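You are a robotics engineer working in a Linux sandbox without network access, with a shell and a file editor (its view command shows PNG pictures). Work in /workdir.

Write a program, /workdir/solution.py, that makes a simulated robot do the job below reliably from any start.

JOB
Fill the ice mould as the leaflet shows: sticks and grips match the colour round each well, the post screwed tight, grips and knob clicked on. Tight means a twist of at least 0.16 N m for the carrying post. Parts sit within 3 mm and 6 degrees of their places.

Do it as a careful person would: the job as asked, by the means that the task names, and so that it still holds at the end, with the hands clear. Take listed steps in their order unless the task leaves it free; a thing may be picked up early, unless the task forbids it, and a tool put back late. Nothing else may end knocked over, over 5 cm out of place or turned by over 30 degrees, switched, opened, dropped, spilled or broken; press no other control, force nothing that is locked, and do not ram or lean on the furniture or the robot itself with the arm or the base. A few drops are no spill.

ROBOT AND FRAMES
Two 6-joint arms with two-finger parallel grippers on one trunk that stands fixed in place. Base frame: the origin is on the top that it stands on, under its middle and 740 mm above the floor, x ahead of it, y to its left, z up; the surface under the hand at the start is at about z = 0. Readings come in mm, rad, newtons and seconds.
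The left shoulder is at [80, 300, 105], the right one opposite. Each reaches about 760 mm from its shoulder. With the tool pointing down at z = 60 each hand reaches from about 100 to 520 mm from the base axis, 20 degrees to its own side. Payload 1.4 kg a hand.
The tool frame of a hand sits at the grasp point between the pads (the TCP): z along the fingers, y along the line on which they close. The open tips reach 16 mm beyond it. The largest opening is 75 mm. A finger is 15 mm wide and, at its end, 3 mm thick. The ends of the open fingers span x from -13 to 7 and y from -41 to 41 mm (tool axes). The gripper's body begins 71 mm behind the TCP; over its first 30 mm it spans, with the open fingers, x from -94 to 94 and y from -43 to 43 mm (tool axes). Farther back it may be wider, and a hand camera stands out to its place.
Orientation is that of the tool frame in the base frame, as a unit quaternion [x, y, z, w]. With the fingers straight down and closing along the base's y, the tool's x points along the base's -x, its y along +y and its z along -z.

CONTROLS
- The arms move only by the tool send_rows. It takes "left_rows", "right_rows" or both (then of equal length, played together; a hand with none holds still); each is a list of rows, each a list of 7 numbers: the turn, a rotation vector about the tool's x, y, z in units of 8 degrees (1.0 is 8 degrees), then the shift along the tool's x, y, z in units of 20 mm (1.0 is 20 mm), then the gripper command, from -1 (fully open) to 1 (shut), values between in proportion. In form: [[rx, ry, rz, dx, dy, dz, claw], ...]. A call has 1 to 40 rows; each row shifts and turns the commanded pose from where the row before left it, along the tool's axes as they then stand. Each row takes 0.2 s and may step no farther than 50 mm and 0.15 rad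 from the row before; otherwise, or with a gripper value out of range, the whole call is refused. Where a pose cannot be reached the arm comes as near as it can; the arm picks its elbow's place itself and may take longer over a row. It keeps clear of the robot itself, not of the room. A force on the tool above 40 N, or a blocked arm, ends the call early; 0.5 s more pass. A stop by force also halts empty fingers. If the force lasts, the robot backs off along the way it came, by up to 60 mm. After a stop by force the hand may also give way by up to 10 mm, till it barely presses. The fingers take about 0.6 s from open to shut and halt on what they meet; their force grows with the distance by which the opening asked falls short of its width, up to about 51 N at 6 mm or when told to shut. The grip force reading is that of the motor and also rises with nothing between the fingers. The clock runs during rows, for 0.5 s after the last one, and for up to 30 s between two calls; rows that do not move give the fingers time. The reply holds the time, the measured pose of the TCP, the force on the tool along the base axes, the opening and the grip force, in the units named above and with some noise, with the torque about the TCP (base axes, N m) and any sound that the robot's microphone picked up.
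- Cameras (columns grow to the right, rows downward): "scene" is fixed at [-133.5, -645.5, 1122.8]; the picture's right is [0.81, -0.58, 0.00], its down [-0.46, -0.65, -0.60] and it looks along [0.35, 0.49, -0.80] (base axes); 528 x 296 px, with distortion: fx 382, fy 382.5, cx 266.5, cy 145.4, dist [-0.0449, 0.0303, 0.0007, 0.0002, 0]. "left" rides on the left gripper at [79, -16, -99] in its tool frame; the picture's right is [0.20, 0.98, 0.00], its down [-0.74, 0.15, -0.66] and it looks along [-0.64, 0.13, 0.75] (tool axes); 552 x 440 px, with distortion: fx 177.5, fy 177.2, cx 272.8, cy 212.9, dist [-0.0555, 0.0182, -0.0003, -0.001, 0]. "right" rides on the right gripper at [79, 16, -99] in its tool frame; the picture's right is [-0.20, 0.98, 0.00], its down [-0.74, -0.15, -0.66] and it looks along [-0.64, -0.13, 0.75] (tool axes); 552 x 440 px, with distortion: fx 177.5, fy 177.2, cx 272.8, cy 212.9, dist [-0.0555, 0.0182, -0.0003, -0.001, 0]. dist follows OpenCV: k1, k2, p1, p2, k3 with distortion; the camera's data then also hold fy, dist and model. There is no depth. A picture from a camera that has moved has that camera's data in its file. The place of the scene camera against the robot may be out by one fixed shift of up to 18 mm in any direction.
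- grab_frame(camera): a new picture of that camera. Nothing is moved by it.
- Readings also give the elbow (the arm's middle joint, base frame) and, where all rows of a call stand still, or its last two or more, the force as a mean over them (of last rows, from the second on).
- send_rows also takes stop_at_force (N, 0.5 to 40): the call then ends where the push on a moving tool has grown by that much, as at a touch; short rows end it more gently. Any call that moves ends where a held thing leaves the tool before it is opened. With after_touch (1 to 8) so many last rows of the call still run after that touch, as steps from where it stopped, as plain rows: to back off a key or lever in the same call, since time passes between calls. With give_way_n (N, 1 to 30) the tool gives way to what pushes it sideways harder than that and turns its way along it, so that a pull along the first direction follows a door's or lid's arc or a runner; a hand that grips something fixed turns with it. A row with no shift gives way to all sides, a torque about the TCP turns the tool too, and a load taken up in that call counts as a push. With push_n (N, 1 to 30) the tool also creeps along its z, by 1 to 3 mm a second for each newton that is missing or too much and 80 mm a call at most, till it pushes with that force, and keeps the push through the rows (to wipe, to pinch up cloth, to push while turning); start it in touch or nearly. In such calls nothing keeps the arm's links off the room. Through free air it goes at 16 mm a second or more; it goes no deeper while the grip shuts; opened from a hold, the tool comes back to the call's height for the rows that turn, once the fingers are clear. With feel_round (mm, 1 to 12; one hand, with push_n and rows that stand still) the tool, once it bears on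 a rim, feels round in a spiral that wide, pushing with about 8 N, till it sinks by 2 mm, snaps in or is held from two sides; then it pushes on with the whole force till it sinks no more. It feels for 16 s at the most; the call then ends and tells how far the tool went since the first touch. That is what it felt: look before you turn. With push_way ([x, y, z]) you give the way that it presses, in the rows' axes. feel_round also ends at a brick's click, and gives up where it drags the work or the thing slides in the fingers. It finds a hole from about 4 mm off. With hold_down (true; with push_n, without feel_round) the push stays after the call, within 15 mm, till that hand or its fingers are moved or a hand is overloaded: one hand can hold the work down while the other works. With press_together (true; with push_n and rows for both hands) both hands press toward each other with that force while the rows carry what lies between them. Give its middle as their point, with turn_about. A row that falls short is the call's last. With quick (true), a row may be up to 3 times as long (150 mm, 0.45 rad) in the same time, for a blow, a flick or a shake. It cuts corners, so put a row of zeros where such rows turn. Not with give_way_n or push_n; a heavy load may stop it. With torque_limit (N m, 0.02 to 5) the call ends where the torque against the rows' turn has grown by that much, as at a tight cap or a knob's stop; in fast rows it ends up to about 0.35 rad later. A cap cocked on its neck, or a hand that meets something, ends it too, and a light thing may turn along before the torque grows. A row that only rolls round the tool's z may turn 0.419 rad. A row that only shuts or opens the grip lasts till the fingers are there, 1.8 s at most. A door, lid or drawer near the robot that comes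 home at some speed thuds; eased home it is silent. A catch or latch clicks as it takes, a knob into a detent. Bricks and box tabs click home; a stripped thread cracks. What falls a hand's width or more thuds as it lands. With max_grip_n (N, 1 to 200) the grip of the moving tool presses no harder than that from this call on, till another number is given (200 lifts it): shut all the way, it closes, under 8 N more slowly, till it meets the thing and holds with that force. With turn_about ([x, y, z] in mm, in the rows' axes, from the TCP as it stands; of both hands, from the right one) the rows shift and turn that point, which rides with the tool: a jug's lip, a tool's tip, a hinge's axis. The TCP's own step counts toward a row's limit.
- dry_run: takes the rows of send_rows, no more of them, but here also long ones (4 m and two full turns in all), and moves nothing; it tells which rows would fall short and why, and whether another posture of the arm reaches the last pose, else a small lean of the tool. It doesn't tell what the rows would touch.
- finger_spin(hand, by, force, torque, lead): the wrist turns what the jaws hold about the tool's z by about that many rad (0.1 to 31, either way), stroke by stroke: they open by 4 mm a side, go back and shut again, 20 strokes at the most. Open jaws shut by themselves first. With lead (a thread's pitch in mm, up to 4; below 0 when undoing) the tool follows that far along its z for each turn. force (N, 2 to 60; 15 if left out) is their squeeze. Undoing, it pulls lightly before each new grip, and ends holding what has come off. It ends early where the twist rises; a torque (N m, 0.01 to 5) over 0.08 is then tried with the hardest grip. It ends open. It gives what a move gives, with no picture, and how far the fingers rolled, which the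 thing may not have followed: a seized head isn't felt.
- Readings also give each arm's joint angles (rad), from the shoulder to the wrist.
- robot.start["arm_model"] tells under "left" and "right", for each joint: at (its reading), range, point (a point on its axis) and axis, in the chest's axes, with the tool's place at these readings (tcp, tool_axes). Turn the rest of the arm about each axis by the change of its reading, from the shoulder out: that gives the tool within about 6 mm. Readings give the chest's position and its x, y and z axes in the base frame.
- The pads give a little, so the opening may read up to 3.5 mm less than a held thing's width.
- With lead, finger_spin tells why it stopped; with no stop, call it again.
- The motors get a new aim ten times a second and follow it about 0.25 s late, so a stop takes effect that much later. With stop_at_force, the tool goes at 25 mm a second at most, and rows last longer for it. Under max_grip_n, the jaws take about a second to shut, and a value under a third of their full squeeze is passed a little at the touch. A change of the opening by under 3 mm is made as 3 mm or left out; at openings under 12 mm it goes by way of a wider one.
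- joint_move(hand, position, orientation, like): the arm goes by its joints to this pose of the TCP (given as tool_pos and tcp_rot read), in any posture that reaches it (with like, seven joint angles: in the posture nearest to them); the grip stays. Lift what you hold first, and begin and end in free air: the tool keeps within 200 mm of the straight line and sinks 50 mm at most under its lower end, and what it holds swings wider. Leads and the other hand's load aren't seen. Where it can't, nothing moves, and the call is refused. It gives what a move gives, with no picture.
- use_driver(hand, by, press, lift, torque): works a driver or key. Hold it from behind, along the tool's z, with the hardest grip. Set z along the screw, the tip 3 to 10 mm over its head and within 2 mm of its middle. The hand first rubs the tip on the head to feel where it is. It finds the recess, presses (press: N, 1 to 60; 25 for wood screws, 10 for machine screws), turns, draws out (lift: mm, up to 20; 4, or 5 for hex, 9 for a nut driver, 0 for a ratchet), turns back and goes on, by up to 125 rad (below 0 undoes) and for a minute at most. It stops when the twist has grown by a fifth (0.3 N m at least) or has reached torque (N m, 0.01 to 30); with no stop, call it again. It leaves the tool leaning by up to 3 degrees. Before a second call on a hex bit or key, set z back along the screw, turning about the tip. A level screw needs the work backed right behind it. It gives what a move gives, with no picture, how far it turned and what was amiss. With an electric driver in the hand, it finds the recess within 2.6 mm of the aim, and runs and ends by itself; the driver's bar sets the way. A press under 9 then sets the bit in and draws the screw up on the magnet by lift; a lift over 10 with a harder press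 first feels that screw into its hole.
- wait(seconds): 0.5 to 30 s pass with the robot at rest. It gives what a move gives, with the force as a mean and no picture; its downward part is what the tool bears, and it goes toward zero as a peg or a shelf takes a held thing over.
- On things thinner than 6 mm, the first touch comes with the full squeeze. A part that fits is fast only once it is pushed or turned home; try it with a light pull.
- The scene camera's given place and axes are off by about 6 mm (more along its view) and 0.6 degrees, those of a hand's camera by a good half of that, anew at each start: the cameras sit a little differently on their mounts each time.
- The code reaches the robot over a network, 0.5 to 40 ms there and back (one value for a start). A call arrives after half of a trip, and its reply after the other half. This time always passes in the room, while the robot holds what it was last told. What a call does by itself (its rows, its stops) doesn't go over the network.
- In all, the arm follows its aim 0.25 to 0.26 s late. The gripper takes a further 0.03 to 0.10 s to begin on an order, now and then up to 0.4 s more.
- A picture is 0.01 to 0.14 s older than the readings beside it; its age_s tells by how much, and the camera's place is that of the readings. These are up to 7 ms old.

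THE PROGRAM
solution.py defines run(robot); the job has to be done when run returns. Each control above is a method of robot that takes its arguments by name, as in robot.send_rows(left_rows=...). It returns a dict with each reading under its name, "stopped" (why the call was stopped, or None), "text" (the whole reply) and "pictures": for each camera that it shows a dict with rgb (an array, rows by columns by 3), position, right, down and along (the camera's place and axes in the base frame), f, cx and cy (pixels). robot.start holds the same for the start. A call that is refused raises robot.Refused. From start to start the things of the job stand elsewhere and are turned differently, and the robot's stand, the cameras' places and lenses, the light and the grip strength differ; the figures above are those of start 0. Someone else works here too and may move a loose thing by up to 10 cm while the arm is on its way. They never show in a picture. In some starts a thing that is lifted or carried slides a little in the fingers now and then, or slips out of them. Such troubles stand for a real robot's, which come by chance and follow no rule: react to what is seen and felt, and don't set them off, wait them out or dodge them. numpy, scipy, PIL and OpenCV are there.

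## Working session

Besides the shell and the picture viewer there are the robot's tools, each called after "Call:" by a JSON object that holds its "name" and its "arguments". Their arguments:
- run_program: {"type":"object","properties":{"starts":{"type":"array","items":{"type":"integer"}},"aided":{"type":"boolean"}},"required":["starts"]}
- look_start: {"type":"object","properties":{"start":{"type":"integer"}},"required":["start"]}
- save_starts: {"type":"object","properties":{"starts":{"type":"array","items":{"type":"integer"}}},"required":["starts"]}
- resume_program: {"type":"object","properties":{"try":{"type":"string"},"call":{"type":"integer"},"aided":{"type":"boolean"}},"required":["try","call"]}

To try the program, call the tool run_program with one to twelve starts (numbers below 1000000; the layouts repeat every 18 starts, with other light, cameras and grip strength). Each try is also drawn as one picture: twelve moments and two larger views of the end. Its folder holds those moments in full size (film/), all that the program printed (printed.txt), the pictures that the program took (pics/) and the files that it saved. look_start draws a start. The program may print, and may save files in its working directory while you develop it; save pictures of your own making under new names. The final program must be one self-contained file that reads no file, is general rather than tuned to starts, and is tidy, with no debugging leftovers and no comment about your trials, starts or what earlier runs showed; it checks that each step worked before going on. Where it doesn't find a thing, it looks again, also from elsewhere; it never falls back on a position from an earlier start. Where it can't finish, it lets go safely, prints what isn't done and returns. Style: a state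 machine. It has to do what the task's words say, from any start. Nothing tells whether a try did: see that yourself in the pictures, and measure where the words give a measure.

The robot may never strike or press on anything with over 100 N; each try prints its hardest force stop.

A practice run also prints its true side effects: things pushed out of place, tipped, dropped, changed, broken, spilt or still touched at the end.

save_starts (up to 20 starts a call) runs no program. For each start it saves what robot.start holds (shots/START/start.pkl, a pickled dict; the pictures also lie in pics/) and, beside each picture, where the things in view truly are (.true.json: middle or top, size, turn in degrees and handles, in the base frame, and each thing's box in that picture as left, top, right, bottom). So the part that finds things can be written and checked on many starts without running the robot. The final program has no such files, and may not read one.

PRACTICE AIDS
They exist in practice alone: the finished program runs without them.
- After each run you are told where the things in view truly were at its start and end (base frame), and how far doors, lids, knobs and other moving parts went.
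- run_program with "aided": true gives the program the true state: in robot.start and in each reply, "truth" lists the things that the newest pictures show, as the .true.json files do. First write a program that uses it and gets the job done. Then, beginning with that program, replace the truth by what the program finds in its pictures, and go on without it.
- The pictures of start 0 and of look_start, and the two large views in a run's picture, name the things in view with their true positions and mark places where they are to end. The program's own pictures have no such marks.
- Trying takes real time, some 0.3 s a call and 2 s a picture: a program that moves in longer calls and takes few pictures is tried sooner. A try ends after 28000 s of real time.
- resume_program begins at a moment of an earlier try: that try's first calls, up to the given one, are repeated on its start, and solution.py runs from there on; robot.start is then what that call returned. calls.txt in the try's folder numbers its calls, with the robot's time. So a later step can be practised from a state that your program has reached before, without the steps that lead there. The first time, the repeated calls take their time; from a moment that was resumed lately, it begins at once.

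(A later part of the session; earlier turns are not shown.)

Call:
{"name": "run_program", "arguments": {"starts": [153,146,159,160,161,162,163,164,165,166,167,168], "aided": true}}

```text
start 153: the program ran to its end; ended at 845 s after 680 calls; force stops 0; side effects: none; picture: runs/046_start153/film.png
truly, at the start (base frame, mm): freezer block middle [305.0, -55.0, 22.0], turned -90.0 degrees; mould tube middle [209.0, 288.0, 29.0], turned -94.0 degrees; cucumber stick middle [334.0, 130.0, 34.0], turned -94.0 degrees; mould tube middle [204.0, 213.0, 29.0], turned -94.0 degrees; carrot stick middle [344.0, 279.0, 34.0], turned -94.0 degrees; mould tube middle [200.0, 138.0, 29.0], turned -94.0 degrees; beetroot stick middle [399.0, 201.0, 34.0], turned -94.0 degrees; mould tube middle [269.0, 284.0, 29.0], turned -94.0 degrees; cucumber stick middle [404.0, 276.0, 34.0], turned -94.0 degrees; mould tube middle [264.0, 209.0, 29.0], turned -94.0 degrees; carrot stick middle [394.0, 126.0, 34.0], turned -94.0 degrees; mould tube middle [260.0, 135.0, 29.0], turned -94.0 degrees; beetroot stick middle [339.0, 205.0, 34.0], turned -94.0 degrees; carrying post middle [402.0, -268.0, 61.0], turned -88.0 degrees; carrying knob middle [404.0, -363.0, 20.0], turned -88.0 degrees; green grip middle [283.0, -321.0, 29.0], turned -88.0 degrees
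truly, at the end (base frame, mm): freezer block middle [305.0, -55.0, 22.0], turned -90.0 degrees; mould tube middle [360.0, -88.0, 35.0], turned -147.0 degrees; cucumber stick middle [304.0, -119.0, 44.0], turned -134.0 degrees; mould tube middle [304.0, -119.0, 35.0], turned -156.0 degrees; carrot stick middle [361.0, -88.0, 44.0], turned -148.0 degrees; mould tube middle [249.0, -87.0, 35.0], turned -49.0 degrees; beetroot stick middle [249.0, -88.0, 44.0], turned -139.0 degrees; mould tube middle [361.0, -23.0, 35.0], turned 136.0 degrees; cucumber stick middle [305.0, 9.0, 44.0], turned -138.0 degrees; mould tube middle [305.0, 9.0, 35.0], turned -154.0 degrees; carrot stick middle [249.0, -23.0, 44.0], turned -126.0 degrees; mould tube middle [249.0, -23.0, 35.0], turned -81.0 degrees; beetroot stick middle [362.0, -24.0, 44.0], turned -130.0 degrees; carrying post middle [305.0, -55.0, 85.0], turned -42.0 degrees; carrying knob middle [305.0, -55.0, 144.0], turned -34.0 degrees; green grip middle [304.0, -119.0, 76.0], turned -47.0 degrees
PICK: the orange grip isn't where it was
The mould is filled.
real 1793 s, cpu 50 s, 680 calls, sim 845 s

start 146: the program ran to its end; ended at 913 s after 822 calls; force stops 0; side effects: none; picture: runs/046_start146/film.png
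truly, at the start (base frame, mm): freezer block middle [255.0, -143.0, 22.0], turned -86.0 degrees; mould tube middle [162.0, 185.0, 29.0], turned -90.0 degrees; cucumber stick middle [297.0, 35.0, 34.0], turned -90.0 degrees; mould tube middle [162.0, 110.0, 29.0], turned -90.0 degrees; carrot stick middle [297.0, 185.0, 34.0], turned -90.0 degrees; mould tube middle [162.0, 35.0, 29.0], turned -90.0 degrees; beetroot stick middle [357.0, 110.0, 34.0], turned -90.0 degrees; mould tube middle [222.0, 185.0, 29.0], turned -90.0 degrees; cucumber stick middle [357.0, 185.0, 34.0], turned -90.0 degrees; mould tube middle [222.0, 110.0, 29.0], turned -90.0 degrees; carrot stick middle [357.0, 35.0, 34.0], turned -90.0 degrees; mould tube middle [222.0, 35.0, 29.0], turned -90.0 degrees; beetroot stick middle [297.0, 110.0, 34.0], turned -90.0 degrees; carrying post middle [345.0, -384.0, 61.0], turned -92.0 degrees; carrying knob middle [342.0, -479.0, 20.0], turned -92.0 degrees; green grip middle [224.0, -430.0, 29.0], turned -92.0 degrees
truly, at the end (base frame, mm): freezer block middle [255.0, -143.0, 22.0], turned -86.0 degrees; mould tube middle [202.0, -179.0, 35.0], turned -127.0 degrees; cucumber stick middle [251.0, -80.0, 44.0], turned -104.0 degrees; mould tube middle [308.0, -107.0, 35.0], turned -169.0 degrees; carrot stick middle [313.0, -171.0, 44.0], turned -172.0 degrees; mould tube middle [260.0, -207.0, 35.0], turned -107.0 degrees; beetroot stick middle [308.0, -106.0, 44.0], turned -122.0 degrees; mould tube middle [313.0, -170.0, 35.0], turned 148.0 degrees; cucumber stick middle [259.0, -208.0, 44.0], turned -119.0 degrees; mould tube middle [198.0, -115.0, 35.0], turned -100.0 degrees; carrot stick middle [197.0, -116.0, 45.0], turned -126.0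 degrees; mould tube middle [251.0, -79.0, 35.0], turned -94.0 degrees; beetroot stick middle [202.0, -180.0, 44.0], turned -119.0 degrees; carrying post middle [255.0, -143.0, 85.0], turned -14.0 degrees; carrying knob middle [255.0, -143.0, 144.0], turned -20.0 degrees; green grip middle [260.0, -207.0, 76.0], turned -14.0 degrees
PICK: the right arm was held up: stopped in row 5 (right hand): the held thing left the tool; the commanded pose is now the measured one
PICK: the right arm was held up: stopped in row 5 (right hand): the held thing left the tool; the commanded pose is now the measured one
RELEASE: the right arm was held up: out of reach
The mould is filled.
real 1980 s, cpu 55 s, 822 calls, sim 913 s

start 159: the program ran to its end; ended at 922 s after 741 calls; force stops 0; side effects: none; picture: runs/046_start159/film.png
truly, at the start (base frame, mm): freezer block middle [313.0, 45.0, 22.0], turned -83.0 degrees; mould tube middle [212.0, 385.0, 29.0], turned -90.0 degrees; cucumber stick middle [347.0, 235.0, 34.0], turned -90.0 degrees; mould tube middle [212.0, 310.0, 29.0], turned -90.0 degrees; carrot stick middle [347.0, 385.0, 34.0], turned -90.0 degrees; mould tube middle [212.0, 235.0, 29.0], turned -90.0 degrees; beetroot stick middle [407.0, 310.0, 34.0], turned -90.0 degrees; mould tube middle [272.0, 385.0, 29.0], turned -90.0 degrees; cucumber stick middle [407.0, 385.0, 34.0], turned -90.0 degrees; mould tube middle [272.0, 310.0, 29.0], turned -90.0 degrees; carrot stick middle [407.0, 235.0, 34.0], turned -90.0 degrees; mould tube middle [272.0, 235.0, 29.0], turned -90.0 degrees; beetroot stick middle [347.0, 310.0, 34.0], turned -90.0 degrees; carrying post middle [389.0, -186.0, 61.0], turned -87.0 degrees; carrying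 knob middle [394.0, -281.0, 20.0], turned -87.0 degrees; green grip middle [272.0, -243.0, 29.0], turned -87.0 degrees
truly, at the end (base frame, mm): freezer block middle [313.0, 45.0, 22.0], turned -83.0 degrees; mould tube middle [363.0, 84.0, 35.0], turned 73.0 degrees; cucumber stick middle [321.0, -19.0, 44.0], turned -143.0 degrees; mould tube middle [372.0, 21.0, 35.0], turned -139.0 degrees; carrot stick middle [373.0, 21.0, 44.0], turned -158.0 degrees; mould tube middle [321.0, -18.0, 35.0], turned -150.0 degrees; beetroot stick middle [262.0, 6.0, 44.0], turned -149.0 degrees; mould tube middle [254.0, 70.0, 35.0], turned -157.0 degrees; cucumber stick middle [305.0, 109.0, 44.0], turned -145.0 degrees; mould tube middle [262.0, 6.0, 35.0], turned -82.0 degrees; carrot stick middle [256.0, 69.0, 44.0], turned -131.0 degrees; mould tube middle [304.0, 109.0, 35.0], turned -167.0 degrees; beetroot stick middle [364.0, 84.0, 44.0], turned -133.0 degrees; carrying post middle [313.0, 45.0, 85.0], turned -43.0 degrees; carrying knob middle [313.0, 45.0, 144.0], turned -35.0 degrees; green grip middle [321.0, -18.0, 76.0], turned -40.0 degrees
The mould is filled.
real 2013 s, cpu 55 s, 741 calls, sim 922 s

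start 160: the program ran to its end; ended at 820 s after 639 calls; force stops 0; side effects: none; picture: runs/046_start160/film.png
truly, at the start (base frame, mm): freezer block middle [384.0, 1.0, 22.0], turned -102.0 degrees; mould tube middle [265.0, 357.0, 29.0], turned -94.0 degrees; cucumber stick middle [389.0, 199.0, 34.0], turned -94.0 degrees; mould tube middle [260.0, 283.0, 29.0], turned -94.0 degrees; carrot stick middle [399.0, 349.0, 34.0], turned -94.0 degrees; mould tube middle [255.0, 208.0, 29.0], turned -94.0 degrees; beetroot stick middle [454.0, 270.0, 34.0], turned -94.0 degrees; mould tube middle [324.0, 354.0, 29.0], turned -94.0 degrees; cucumber stick middle [459.0, 345.0, 34.0], turned -94.0 degrees; mould tube middle [320.0, 279.0, 29.0], turned -94.0 degrees; carrot stick middle [449.0, 195.0, 34.0], turned -94.0 degrees; mould tube middle [315.0, 204.0, 29.0], turned -94.0 degrees; beetroot stick middle [394.0, 274.0, 34.0], turned -94.0 degrees; carrying post middle [454.0, -214.0, 61.0], turned -89.0 degrees; carrying knob middle [455.0, -309.0, 20.0], turned -89.0 degrees; green grip middle [335.0, -265.0, 29.0], turned -89.0 degrees
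truly, at the end (base frame, mm): freezer block middle [384.0, 1.0, 22.0], turned -102.0 degrees; mould tube middle [371.0, -62.0, 35.0], turned -173.0 degrees; cucumber stick middle [370.0, -61.0, 44.0], turned -155.0 degrees; mould tube middle [433.0, -41.0, 35.0], turned -131.0 degrees; mould tube middle [445.0, 21.0, 35.0], turned -79.0 degrees; beetroot stick middle [323.0, -20.0, 44.0], turned -138.0 degrees; mould tube middle [336.0, 44.0, 35.0], turned -146.0 degrees; cucumber stick middle [398.0, 64.0, 44.0], turned -128.0 degrees; mould tube middle [397.0, 64.0, 35.0], turned -177.0 degrees; carrot stick middle [337.0, 43.0, 44.0], turned -121.0 degrees; mould tube middle [323.0, -19.0, 35.0], turned -65.0 degrees; carrying post middle [384.0, 1.0, 85.0], turned -63.0 degrees; carrying knob middle [384.0, 1.0, 144.0], turned -60.0 degrees; green grip middle [371.0, -62.0, 76.0], turned -60.0 degrees; orange grip middle [433.0, -41.0, 76.0], turned -45.0 degrees; purple grip middle [445.0, 21.0, 76.0], turned -70.0 degrees
ALIGN: the post has slid in the fingers
The mould is filled.
real 1725 s, cpu 52 s, 639 calls, sim 820 s

start 161: the program ran to its end; ended at 905 s after 713 calls; force stops 0; side effects: none; picture: runs/046_start161/film.png
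truly, at the start (base frame, mm): freezer block middle [344.0, 3.0, 22.0], turned -82.0 degrees; mould tube middle [273.0, 362.0, 29.0], turned -98.0 degrees; cucumber stick middle [385.0, 194.0, 34.0], turned -98.0 degrees; mould tube middle [262.0, 288.0, 29.0], turned -98.0 degrees; carrot stick middle [407.0, 342.0, 34.0], turned -98.0 degrees; mould tube middle [251.0, 213.0, 29.0], turned -98.0 degrees; beetroot stick middle [455.0, 259.0, 34.0], turned -98.0 degrees; mould tube middle [332.0, 353.0, 29.0], turned -98.0 degrees; cucumber stick middle [466.0, 333.0, 34.0], turned -98.0 degrees; mould tube middle [321.0, 279.0, 29.0], turned -98.0 degrees; carrot stick middle [444.0, 185.0, 34.0], turned -98.0 degrees; mould tube middle [311.0, 205.0, 29.0], turned -98.0 degrees; beetroot stick middle [396.0, 268.0, 34.0], turned -98.0 degrees; carrying post middle [408.0, -208.0, 61.0], turned -84.0 degrees; carrying knob middle [418.0, -302.0, 20.0], turned -84.0 degrees; green grip middle [294.0, -270.0, 29.0], turned -84.0 degrees
truly, at the end (base frame, mm): freezer block middle [344.0, 3.0, 22.0], turned -82.0 degrees; mould tube middle [395.0, 43.0, 35.0], turned -102.0 degrees; cucumber stick middle [353.0, -59.0, 44.0], turned -142.0 degrees; mould tube middle [404.0, -21.0, 35.0], turned -138.0 degrees; carrot stick middle [405.0, -21.0, 44.0], turned -156.0 degrees; mould tube middle [353.0, -60.0, 35.0], turned -139.0 degrees; beetroot stick middle [293.0, -37.0, 44.0], turned -147.0 degrees; mould tube middle [285.0, 27.0, 35.0], turned -143.0 degrees; cucumber stick middle [336.0, 66.0, 44.0], turned -144.0 degrees; mould tube middle [293.0, -36.0, 35.0], turned -70.0 degrees; carrot stick middle [284.0, 25.0, 44.0], turned -132.0 degrees; mould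 tube middle [335.0, 67.0, 35.0], turned -164.0 degrees; beetroot stick middle [396.0, 44.0, 44.0], turned -137.0 degrees; carrying post middle [344.0, 3.0, 85.0], turned -52.0 degrees; carrying knob middle [344.0, 3.0, 144.0], turned -36.0 degrees; green grip middle [353.0, -60.0, 76.0], turned -51.0 degrees
The mould is filled.
real 1883 s, cpu 49 s, 713 calls, sim 906 s

start 162: the program ran to its end; ended at 806 s after 632 calls; force stops 0; side effects: none; picture: runs/046_start162/film.png
truly, at the start (base frame, mm): freezer block middle [353.0, -12.0, 22.0], turned -84.0 degrees; mould tube middle [262.0, 335.0, 29.0], turned -90.0 degrees; cucumber stick middle [397.0, 185.0, 34.0], turned -90.0 degrees; mould tube middle [262.0, 260.0, 29.0], turned -90.0 degrees; carrot stick middle [397.0, 335.0, 34.0], turned -90.0 degrees; mould tube middle [262.0, 185.0, 29.0], turned -90.0 degrees; beetroot stick middle [457.0, 260.0, 34.0], turned -90.0 degrees; mould tube middle [322.0, 335.0, 29.0], turned -90.0 degrees; cucumber stick middle [457.0, 335.0, 34.0], turned -90.0 degrees; mould tube middle [322.0, 260.0, 29.0], turned -90.0 degrees; carrot stick middle [457.0, 185.0, 34.0], turned -90.0 degrees; mould tube middle [322.0, 185.0, 29.0], turned -90.0 degrees; beetroot stick middle [397.0, 260.0, 34.0], turned -90.0 degrees; carrying post middle [444.0, -209.0, 61.0], turned -90.0 degrees; carrying knob middle [443.0, -304.0, 20.0], turned -90.0 degrees; green grip middle [323.0, -258.0, 29.0], turned -90.0 degrees
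truly, at the end (base frame, mm): freezer block middle [353.0, -12.0, 22.0], turned -84.0 degrees; mould tube middle [412.0, -37.0, 35.0], turned -151.0 degrees; cucumber stick middle [361.0, -75.0, 44.0], turned -129.0 degrees; mould tube middle [360.0, -75.0, 35.0], turned -147.0 degrees; carrot stick middle [413.0, -36.0, 44.0], turned -155.0 degrees; mould tube middle [405.0, 26.0, 35.0], turned -44.0 degrees; beetroot stick middle [301.0, -49.0, 44.0], turned -140.0 degrees; mould tube middle [301.0, -49.0, 35.0], turned -75.0 degrees; cucumber stick middle [346.0, 52.0, 44.0], turned -138.0 degrees; mould tube middle [346.0, 52.0, 35.0], turned -164.0 degrees; carrot stick middle [295.0, 14.0, 44.0], turned -126.0 degrees; mould tube middle [295.0, 14.0, 35.0], turned -106.0 degrees; beetroot stick middle [406.0, 26.0, 44.0], turned -127.0 degrees; carrying post middle [353.0, -12.0, 85.0], turned -47.0 degrees; carrying knob middle [353.0, -12.0, 144.0], turned -44.0 degrees; green grip middle [360.0, -75.0, 76.0], turned -61.0 degrees
The mould is filled.
real 1736 s, cpu 49 s, 632 calls, sim 806 s

start 163: the program ran to its end; ended at 809 s after 1031 calls; force stops 0; side effects: none; picture: runs/046_start163/film.png
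truly, at the start (base frame, mm): freezer block middle [288.0, -51.0, 22.0], turned -96.0 degrees; mould tube middle [162.0, 285.0, 29.0], turned -90.0 degrees; cucumber stick middle [297.0, 135.0, 34.0], turned -90.0 degrees; mould tube middle [162.0, 210.0, 29.0], turned -90.0 degrees; carrot stick middle [297.0, 285.0, 34.0], turned -90.0 degrees; mould tube middle [162.0, 135.0, 29.0], turned -90.0 degrees; beetroot stick middle [357.0, 210.0, 34.0], turned -90.0 degrees; mould tube middle [222.0, 285.0, 29.0], turned -90.0 degrees; cucumber stick middle [357.0, 285.0, 34.0], turned -90.0 degrees; mould tube middle [222.0, 210.0, 29.0], turned -90.0 degrees; carrot stick middle [357.0, 135.0, 34.0], turned -90.0 degrees; mould tube middle [222.0, 135.0, 29.0], turned -90.0 degrees; beetroot stick middle [297.0, 210.0, 34.0], turned -90.0 degrees; carrying post middle [351.0, -287.0, 61.0], turned -93.0 degrees; carrying knob middle [346.0, -382.0, 20.0], turned -93.0 degrees; green grip middle [228.0, -331.0, 29.0], turned -93.0 degrees
truly, at the end (base frame, mm): freezer block middle [288.0, -51.0, 22.0], turned -96.0 degrees; mould tube middle [346.0, -24.0, 35.0], turned -115.0 degrees; cucumber stick middle [283.0, -116.0, 44.0], turned -136.0 degrees; mould tube middle [339.0, -88.0, 35.0], turned -106.0 degrees; mould tube middle [294.0, 13.0, 35.0], turned -131.0 degrees; beetroot stick middle [229.0, -78.0, 44.0], turned -138.0 degrees; mould tube middle [282.0, -115.0, 35.0], turned 176.0 degrees; cucumber stick middle [294.0, 14.0, 44.0], turned -135.0 degrees; mould tube middle [229.0, -77.0, 35.0], turned -72.0 degrees; carrot stick middle [235.0, -14.0, 44.0], turned -120.0 degrees; mould tube middle [235.0, -13.0, 35.0], turned -86.0 degrees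; beetroot stick middle [346.0, -24.0, 44.0], turned -131.0 degrees; carrying post middle [288.0, -51.0, 85.0], turned -57.0 degrees; carrying knob middle [288.0, -51.0, 144.0], turned -32.0 degrees; green grip middle [282.0, -115.0, 76.0], turned -26.0 degrees; orange grip middle [339.0, -88.0, 76.0], turned 9.0 degrees
The mould is filled.
real 1855 s, cpu 53 s, 1031 calls, sim 809 s

start 164: the program ran to its end; ended at 414 s after 235 calls; force stops 0; side effects: none; picture: runs/046_start164/film.png
truly, at the start (base frame, mm): freezer block middle [255.0, -143.0, 22.0], turned -86.0 degrees; mould tube middle [162.0, 185.0, 29.0], turned -90.0 degrees; cucumber stick middle [297.0, 35.0, 34.0], turned -90.0 degrees; mould tube middle [162.0, 110.0, 29.0], turned -90.0 degrees; carrot stick middle [297.0, 185.0, 34.0], turned -90.0 degrees; mould tube middle [162.0, 35.0, 29.0], turned -90.0 degrees; beetroot stick middle [357.0, 110.0, 34.0], turned -90.0 degrees; mould tube middle [222.0, 185.0, 29.0], turned -90.0 degrees; cucumber stick middle [357.0, 185.0, 34.0], turned -90.0 degrees; mould tube middle [222.0, 110.0, 29.0], turned -90.0 degrees; carrot stick middle [357.0, 35.0, 34.0], turned -90.0 degrees; mould tube middle [222.0, 35.0, 29.0], turned -90.0 degrees; beetroot stick middle [297.0, 110.0, 34.0], turned -90.0 degrees; carrying post middle [345.0, -384.0, 61.0], turned -92.0 degrees; carrying knob middle [342.0, -479.0, 20.0], turned -92.0 degrees; orange grip middle [161.0, -503.0, 29.0], turned -92.0 degrees
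truly, at the end (base frame, mm): freezer block middle [255.0, -143.0, 22.0], turned -86.0 degrees; mould tube middle [162.0, 185.0, 29.0], turned -90.0 degrees; cucumber stick middle [297.0, 35.0, 34.0], turned -90.0 degrees; mould tube middle [162.0, 110.0, 29.0], turned -90.0 degrees; carrot stick middle [297.0, 185.0, 34.0], turned -90.0 degrees; mould tube middle [162.0, 35.0, 29.0], turned -90.0 degrees; beetroot stick middle [357.0, 110.0, 34.0], turned -90.0 degrees; mould tube middle [222.0, 185.0, 29.0], turned -90.0 degrees; cucumber stick middle [357.0, 185.0, 34.0], turned -90.0 degrees; mould tube middle [222.0, 110.0, 29.0], turned -90.0 degrees; carrot stick middle [357.0, 35.0, 34.0], turned -90.0 degrees; mould tube middle [222.0, 35.0, 29.0], turned -90.0 degrees; beetroot stick middle [297.0, 110.0, 34.0], turned -90.0 degrees; carrying post middle [345.0, -393.0, 62.0], turned -92.0 degrees; carrying knob middle [342.0, -479.0, 20.0], turned -92.0 degrees; green grip middle [224.0, -430.0, 29.0], turned -92.0 degrees
PICK: the post stands a little aside
PICK: the post isn't where it was
FIND_FALLEN: not found: post
FIND_FALLEN: not found: post
FIND_FALLEN: not found: post
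FIND_FALLEN: not found: post
FIND_FALLEN: not found: post
FIND_FALLEN: not found: post
CHOOSE: no arm can stand the fallen post up
CHOOSE: no arm can stand the fallen post up
CHOOSE: no arm can stand the fallen post up
CHOOSE: no arm can stand the fallen post up
real 707 s, cpu 108 s, 235 calls, sim 414 s

start 165: the program ran to its end; ended at 911 s after 720 calls; force stops 0; side effects: none; picture: runs/046_start165/film.png
truly, at the start (base frame, mm): freezer block middle [374.0, 10.0, 22.0], turned -96.0 degrees; mould tube middle [262.0, 335.0, 29.0], turned -90.0 degrees; cucumber stick middle [397.0, 185.0, 34.0], turned -90.0 degrees; mould tube middle [262.0, 260.0, 29.0], turned -90.0 degrees; carrot stick middle [397.0, 335.0, 34.0], turned -90.0 degrees; beetroot stick middle [457.0, 260.0, 34.0], turned -90.0 degrees; mould tube middle [322.0, 335.0, 29.0], turned -90.0 degrees; cucumber stick middle [457.0, 335.0, 34.0], turned -90.0 degrees; mould tube middle [322.0, 260.0, 29.0], turned -90.0 degrees; carrot stick middle [457.0, 185.0, 34.0], turned -90.0 degrees; mould tube middle [322.0, 185.0, 29.0], turned -90.0 degrees; beetroot stick middle [397.0, 260.0, 34.0], turned -90.0 degrees; carrying post middle [438.0, -240.0, 61.0], turned -96.0 degrees; carrying knob middle [429.0, -335.0, 20.0], turned -96.0 degrees; green grip middle [314.0, -278.0, 29.0], turned -96.0 degrees; orange grip middle [247.0, -347.0, 29.0], turned -96.0 degrees
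truly, at the end (base frame, mm): freezer block middle [374.0, 10.0, 22.0], turned -96.0 degrees; mould tube middle [426.0, -28.0, 35.0], turned -128.0 degrees; cucumber stick middle [368.0, -55.0, 44.0], turned -135.0 degrees; mould tube middle [368.0, -54.0, 35.0], turned -162.0 degrees; mould tube middle [432.0, 37.0, 35.0], turned -62.0 degrees; beetroot stick middle [316.0, -17.0, 44.0], turned -70.0 degrees; mould tube middle [381.0, 74.0, 35.0], turned 173.0 degrees; cucumber stick middle [382.0, 74.0, 44.0], turned 156.0 degrees; mould tube middle [316.0, -16.0, 35.0], turned -60.0 degrees; carrot stick middle [323.0, 46.0, 44.0], turned -58.0 degrees; mould tube middle [322.0, 47.0, 35.0], turned -124.0 degrees; beetroot stick middle [433.0, 37.0, 44.0], turned -139.0 degrees; carrying post middle [374.0, 10.0, 85.0], turned -51.0 degrees; carrying knob middle [374.0, 10.0, 144.0], turned -44.0 degrees; green grip middle [368.0, -54.0, 76.0], turned -62.0 degrees; orange grip middle [426.0, -28.0, 76.0], turned -24.0 degrees
PICK: the tube isn't where it was
The mould is filled.
real 1887 s, cpu 54 s, 720 calls, sim 911 s

start 166: the program ran to its end; ended at 912 s after 725 calls; force stops 0; side effects: none; picture: runs/046_start166/film.png
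truly, at the start (base frame, mm): freezer block middle [371.0, -97.0, 22.0], turned -92.0 degrees; mould tube middle [266.0, 254.0, 29.0], turned -95.0 degrees; cucumber stick middle [389.0, 94.0, 34.0], turned -95.0 degrees; mould tube middle [261.0, 179.0, 29.0], turned -95.0 degrees; carrot stick middle [401.0, 243.0, 34.0], turned -95.0 degrees; beetroot stick middle [455.0, 164.0, 34.0], turned -95.0 degrees; mould tube middle [326.0, 249.0, 29.0], turned -95.0 degrees; cucumber stick middle [461.0, 239.0, 34.0], turned -95.0 degrees; mould tube middle [320.0, 174.0, 29.0], turned -95.0 degrees; carrot stick middle [449.0, 89.0, 34.0], turned -95.0 degrees; mould tube middle [314.0, 100.0, 29.0], turned -95.0 degrees; beetroot stick middle [395.0, 169.0, 34.0], turned -95.0 degrees; carrying post middle [439.0, -337.0, 61.0], turned -92.0 degrees; carrying knob middle [435.0, -432.0, 20.0], turned -92.0 degrees; green grip middle [317.0, -382.0, 29.0], turned -92.0 degrees; orange grip middle [254.0, -455.0, 29.0], turned -92.0 degrees
truly, at the end (base frame, mm): freezer block middle [371.0, -97.0, 22.0], turned -92.0 degrees; mould tube middle [369.0, -160.0, 35.0], turned -115.0 degrees; cucumber stick middle [369.0, -160.0, 44.0], turned -100.0 degrees; mould tube middle [428.0, -67.0, 35.0], turned 170.0 degrees; mould tube middle [426.0, -131.0, 35.0], turned -169.0 degrees; beetroot stick middle [315.0, -127.0, 44.0], turned -137.0 degrees; mould tube middle [314.0, -127.0, 35.0], turned -86.0 degrees; cucumber stick middle [375.0, -34.0, 44.0], turned -134.0 degrees; mould tube middle [373.0, -32.0, 35.0], turned -157.0 degrees; carrot stick middle [318.0, -64.0, 44.0], turned -120.0 degrees; mould tube middle [317.0, -62.0, 35.0], turned -88.0 degrees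; beetroot stick middle [428.0, -67.0, 44.0], turned -130.0 degrees; carrying post middle [371.0, -97.0, 85.0], turned -62.0 degrees; carrying knob middle [371.0, -97.0, 144.0], turned -38.0 degrees; green grip middle [369.0, -160.0, 76.0], turned -48.0 degrees; orange grip middle [426.0, -131.0, 76.0], turned -13.0 degrees
ALIGN: a pose is out of the left arm's reach
CENTRE: the fingers don't get round the green stick
CENTRE: the fingers missed the purple stick
The mould is filled.
real 1889 s, cpu 54 s, 725 calls, sim 912 s

start 167: the program ran to its end; ended at 833 s after 665 calls; force stops 0; side effects: none; picture: runs/046_start167/film.png
truly, at the start (base frame, mm): freezer block middle [373.0, -7.0, 22.0], turned -98.0 degrees; mould tube middle [259.0, 368.0, 29.0], turned -94.0 degrees; cucumber stick middle [383.0, 208.0, 34.0], turned -94.0 degrees; mould tube middle [254.0, 293.0, 29.0], turned -94.0 degrees; carrot stick middle [394.0, 358.0, 34.0], turned -94.0 degrees; mould tube middle [248.0, 219.0, 29.0], turned -94.0 degrees; beetroot stick middle [448.0, 279.0, 34.0], turned -94.0 degrees; mould tube middle [319.0, 364.0, 29.0], turned -94.0 degrees; cucumber stick middle [454.0, 353.0, 34.0], turned -94.0 degrees; mould tube middle [314.0, 289.0, 29.0], turned -94.0 degrees; carrot stick middle [443.0, 204.0, 34.0], turned -94.0 degrees; mould tube middle [308.0, 214.0, 29.0], turned -94.0 degrees; beetroot stick middle [388.0, 283.0, 34.0], turned -94.0 degrees; carrying post middle [423.0, -226.0, 61.0], turned -91.0 degrees; carrying knob middle [420.0, -321.0, 20.0], turned -91.0 degrees; green grip middle [301.0, -273.0, 29.0], turned -91.0 degrees
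truly, at the end (base frame, mm): freezer block middle [373.0, -7.0, 22.0], turned -98.0 degrees; mould tube middle [432.0, 17.0, 35.0], turned 134.0 degrees; cucumber stick middle [363.0, -71.0, 44.0], turned -92.0 degrees; mould tube middle [363.0, -70.0, 35.0], turned -91.0 degrees; mould tube middle [423.0, -46.0, 35.0], turned -57.0 degrees; beetroot stick middle [313.0, -31.0, 44.0], turned -142.0 degrees; mould tube middle [323.0, 33.0, 35.0], turned -151.0 degrees; cucumber stick middle [382.0, 56.0, 44.0], turned -138.0 degrees; mould tube middle [313.0, -31.0, 35.0], turned -73.0 degrees; carrot stick middle [324.0, 33.0, 44.0], turned -124.0 degrees; mould tube middle [382.0, 56.0, 35.0], turned -172.0 degrees; beetroot stick middle [434.0, 17.0, 44.0], turned -148.0 degrees; carrying post middle [373.0, -7.0, 85.0], turned -57.0 degrees; carrying knob middle [373.0, -7.0, 144.0], turned -46.0 degrees; green grip middle [363.0, -70.0, 76.0], turned -61.0 degrees; orange grip middle [423.0, -46.0, 76.0], turned -23.0 degrees
The mould is filled.
real 1824 s, cpu 47 s, 665 calls, sim 833 s

start 168: the program ran to its end; ended at 851 s after 659 calls; force stops 0; side effects: none; picture: runs/046_start168/film.png
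truly, at the start (base frame, mm): freezer block middle [352.0, 12.0, 22.0], turned -87.0 degrees; mould tube middle [262.0, 335.0, 29.0], turned -90.0 degrees; cucumber stick middle [397.0, 185.0, 34.0], turned -90.0 degrees; mould tube middle [262.0, 260.0, 29.0], turned -90.0 degrees; carrot stick middle [397.0, 335.0, 34.0], turned -90.0 degrees; mould tube middle [262.0, 185.0, 29.0], turned -90.0 degrees; beetroot stick middle [457.0, 260.0, 34.0], turned -90.0 degrees; mould tube middle [322.0, 335.0, 29.0], turned -90.0 degrees; cucumber stick middle [457.0, 335.0, 34.0], turned -90.0 degrees; mould tube middle [322.0, 260.0, 29.0], turned -90.0 degrees; carrot stick middle [457.0, 185.0, 34.0], turned -90.0 degrees; mould tube middle [322.0, 185.0, 29.0], turned -90.0 degrees; beetroot stick middle [397.0, 260.0, 34.0], turned -90.0 degrees; carrying post middle [419.0, -197.0, 61.0], turned -83.0 degrees; carrying knob middle [431.0, -291.0, 20.0], turned -83.0 degrees; green grip middle [306.0, -262.0, 29.0], turned -83.0 degrees
truly, at the end (base frame, mm): freezer block middle [352.0, 12.0, 22.0], turned -87.0 degrees; mould tube middle [410.0, -17.0, 35.0], turned -150.0 degrees; cucumber stick middle [357.0, -51.0, 44.0], turned -141.0 degrees; mould tube middle [356.0, -52.0, 35.0], turned -139.0 degrees; carrot stick middle [411.0, -17.0, 44.0], turned -114.0 degrees; mould tube middle [406.0, 48.0, 35.0], turned -52.0 degrees; beetroot stick middle [298.0, -23.0, 44.0], turned -138.0 degrees; mould tube middle [298.0, -23.0, 35.0], turned -74.0 degrees; cucumber stick middle [349.0, 75.0, 44.0], turned -134.0 degrees; mould tube middle [349.0, 77.0, 35.0], turned -159.0 degrees; carrot stick middle [295.0, 40.0, 44.0], turned -121.0 degrees; mould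 tube middle [295.0, 41.0, 35.0], turned -87.0 degrees; beetroot stick middle [406.0, 47.0, 44.0], turned -132.0 degrees; carrying post middle [352.0, 12.0, 85.0], turned -45.0 degrees; carrying knob middle [352.0, 12.0, 144.0], turned -37.0 degrees; green grip middle [356.0, -52.0, 76.0], turned -51.0 degrees
The mould is filled.
real 1736 s, cpu 48 s, 659 calls, sim 852 s
```

```bash
cd /workdir && cp -r src src_046 && cat runs/046_start164/log.txt | head -80; ls runs/046_start164
```

```text
#0 t=0 START 
      #1 follow* err [-1.67 -1.17  0.09] rot 5 F [ 6.4 -1.1  4.6] T [ 0.06 -0.09  0.12] gap 75.0
      #2 follow* err [-1.12 -0.74  0.46] rot 8 F [-2.1  4.7 -6.1] T [-0.04 -0.15 -0.06] gap 75.0
#2 t=7 CALIBRATE 
      cal 1 misfit 0.01 [ 252.8 -136.7   30. ] -25.4 [  0.     1.13   0.98  32.21  40.42 -13.12] 0.8
      cal 2 misfit 0.12 [ 249.84 -142.05   30.  ] -25.4 [ 0.   22.5   2.01 23.64 24.81 -7.64] 2.6
      cal 3 misfit 0.28 [ 250.33 -141.1    30.  ] -25.3 [ 0.   23.59 -0.09 26.39 27.74 -6.92] 1.8
      cal 4 misfit 0.38 [ 250.4  -140.71   30.  ] -25.4 [ 0.   23.89 10.7  15.21 27.29 -8.97] 3.7
      #16 follow err [-2.53  4.03 -2.47] rot 21 F [ 0.6 -3.  -1.1] T [-0.02 -0.1   0.09] gap 75.0
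      cal 5 misfit 0.39 [ 250.16 -140.71   30.  ] -25.4 [ 0.   24.9   8.62 17.54 28.07 -8.03] 2.9
      cal 6 misfit 0.43 [ 250.03 -140.69   30.  ] -25.4 [ 0.   24.89  7.5  18.16 27.51 -8.58] 2.5
      cal 7 misfit 0.57 [ 250.37 -141.08   30.  ] -25.4 [ 0.   24.21  8.26 16.43 28.38 -9.37] 3.2
      cal 8 misfit 0.76 [ 250.37 -141.12   30.  ] -25.3 [ 0.   23.86  2.33 21.45 27.74 -8.87] 1.8
#26 t=39 SURVEY 
      orange stick [288.54 187.64   4.87]
      orange stick [349.9   37.98   2.97]
      purple stick [350.42 113.05   3.25]
      purple stick [290.17 112.76   4.08]
      green stick [289.16  37.75   4.75]
      green stick [348.98 188.11   4.42]
      tube [213.73 187.35   4.21]
      tube [214.4  112.29   3.88]
      tube [214.82  37.23   3.9 ]
      tube [153.39 186.82   4.21]
      tube [154.48  36.68   4.64]
      tube [153.77 111.42   4.92]
#34 t=53 CALIBRATE 
      cal 1 misfit 0.00 [ 260.98 -147.89   30.  ] -25.9 [  0.    -5.23  -1.33 -19.12  23.44 -10.83] -0.5
      cal 2 misfit 0.18 [ 263.08 -144.46   30.  ] -25.5 [  0.     5.72  -8.4  -23.46  16.55 -14.47] -0.0
      cal 3 misfit 0.23 [ 264.05 -146.43   30.  ] -25.8 [  0.     4.23  -6.73 -25.2   22.83 -13.85] 0.1
      cal 4 misfit 0.63 [ 264.69 -145.13   30.  ] -26.2 [  0.    -2.78 -12.96 -21.37  23.39  -6.13] -0.5
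      cal 5 misfit 0.60 [ 263.93 -145.17   30.  ] -26.2 [  0.    -5.74 -14.58 -16.97  22.98  -6.29] -1.5
      cal 6 misfit 0.65 [ 263.84 -145.53   30.  ] -26.2 [  0.    -6.48 -12.63 -17.67  24.15  -5.39] -1.3
      cal 7 misfit 0.63 [ 263.55 -145.91   30.  ] -26.1 [  0.    -0.1  -12.35 -18.68  24.12  -7.19] -1.5
      cal 8 misfit 0.71 [ 263.83 -146.02   30.  ] -26.2 [  0.    -2.34 -12.88 -18.14  24.95  -6.74] -1.6
#58 t=86 LINK 
#58 t=86 SURVEY 
      orange stick [288.54 187.64   4.87]
      orange stick [349.9   37.98   2.97]
      purple stick [350.42 113.05   3.25]
      purple stick [290.17 112.76   4.08]
      green stick [289.16  37.75   4.75]
      green stick [348.98 188.11   4.42]
      tube [213.73 187.35   4.21]
      tube [214.4  112.29   3.88]
      tube [214.82  37.23   3.9 ]
      tube [153.39 186.82   4.21]
      tube [154.48  36.68   4.64]
      tube [153.77 111.42   4.92]
      orange grip [ 222.67 -355.42    3.79]
      orange grip [ 158.69 -504.81    3.94]
      purple grip [ 219.06 -507.89    3.15]
      purple grip [ 162.49 -354.15    3.67]
      green grip [ 220.87 -431.31    3.55]
      green grip [ 160.5  -429.6     3.62]
      post [ 341.97 -382.84    3.38]
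      knob [ 340.51 -479.66    4.17]
#65 t=94 PICK right post at [ 341.97 -382.84    3.38] -> Site(kind='post', well=None) merit 19 lean 22
      fit[pick] post shown 1.00 agreed 0.84 moved [0.47 0.38 1.32]
      fit[pick] post shown 1.00 agreed 0.74 moved [ 1.52 -0.65  0.99]
      #71 jaws (0,) gap 27.0 moved [-0.01 -0.15 -0.07] F [-1.6  1.1  4.5] T [ 0.04  0.14 -0.07]
   #72 send_rows: stopped in row 5 (right hand): the held thing left the tool; the commanded pose is now the measured one ['stopped in row 5 (right hand): the held thing left the tool; the commanded pose is now the measured one']
PICK: the right arm was held up: stopped in row 5 (right hand): the held thing left the tool; the commanded pose is now the measured one
#72 t=103 RECOVER 
#72 t=103 STAND 
      #73 follow* err [ 1.54 -0.45  4.67] rot 7 F [ 3.8 -1.5  6.4] T [0.04 0.23 0.03] gap 10.8
      #74 jaws (44,) gap 43.8 moved [0.02 0.12 0.03] F [-1.   0.3 -0.7] T [0.01 0.01 0.  ]
      #75 follow* err [-0.35  0.31  1.31] rot 8 F [-5.8  2.7 -4.7] T [-0.05 -0.09  0.02] gap 43.8
#75 t=107 PICK right post at [ 348.18 -384.76    4.7 ] -> Site(kind='post', well=None) merit 18 lean 14
      fit[pick] post shown 1.00 agreed 0.18 moved [-2.73  1.99  0.1 ]
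PICK: the post stands a little aside
#78 t=111 RECOVER 
      #79 follow* err [0.26 0.13 0.77] rot 2 F [-6.9  2.8 -5.8] T [-0.01 -0.11 -0.06] gap 43.8
      #80 jaws (44,) gap 43.8 moved [-0.28  0.01  0.07] F [-7.9  1.9 -4.7] T [-0.02 -0.09 -0.02]
#81 t=114 PICK right post at [ 341.56 -395.97    5.11] -> Site(kind='post', well=None) merit 19 lean 30
      fit[pick] post shown 1.00 agreed 0.39 moved [0.89 0.81 0.33]
PICK: the post isn't where it was
#84 t=118 RECOVER 
      #85 follow* err [0.35 0.1  0.87] rot 1 F [-5.4  2.6 -5.4] T [-0.04 -0.15  0.  ] gap 43.8
      #86 jaws (44,) gap 43.8 moved [-0.28  0.33 -0.03] F [-5.2  1.  -4.3] T [-0.04 -0.11  0.01]
calls.txt
film
film.png
log.txt
pics
printed.txt
rec.pkl
solution.py
```

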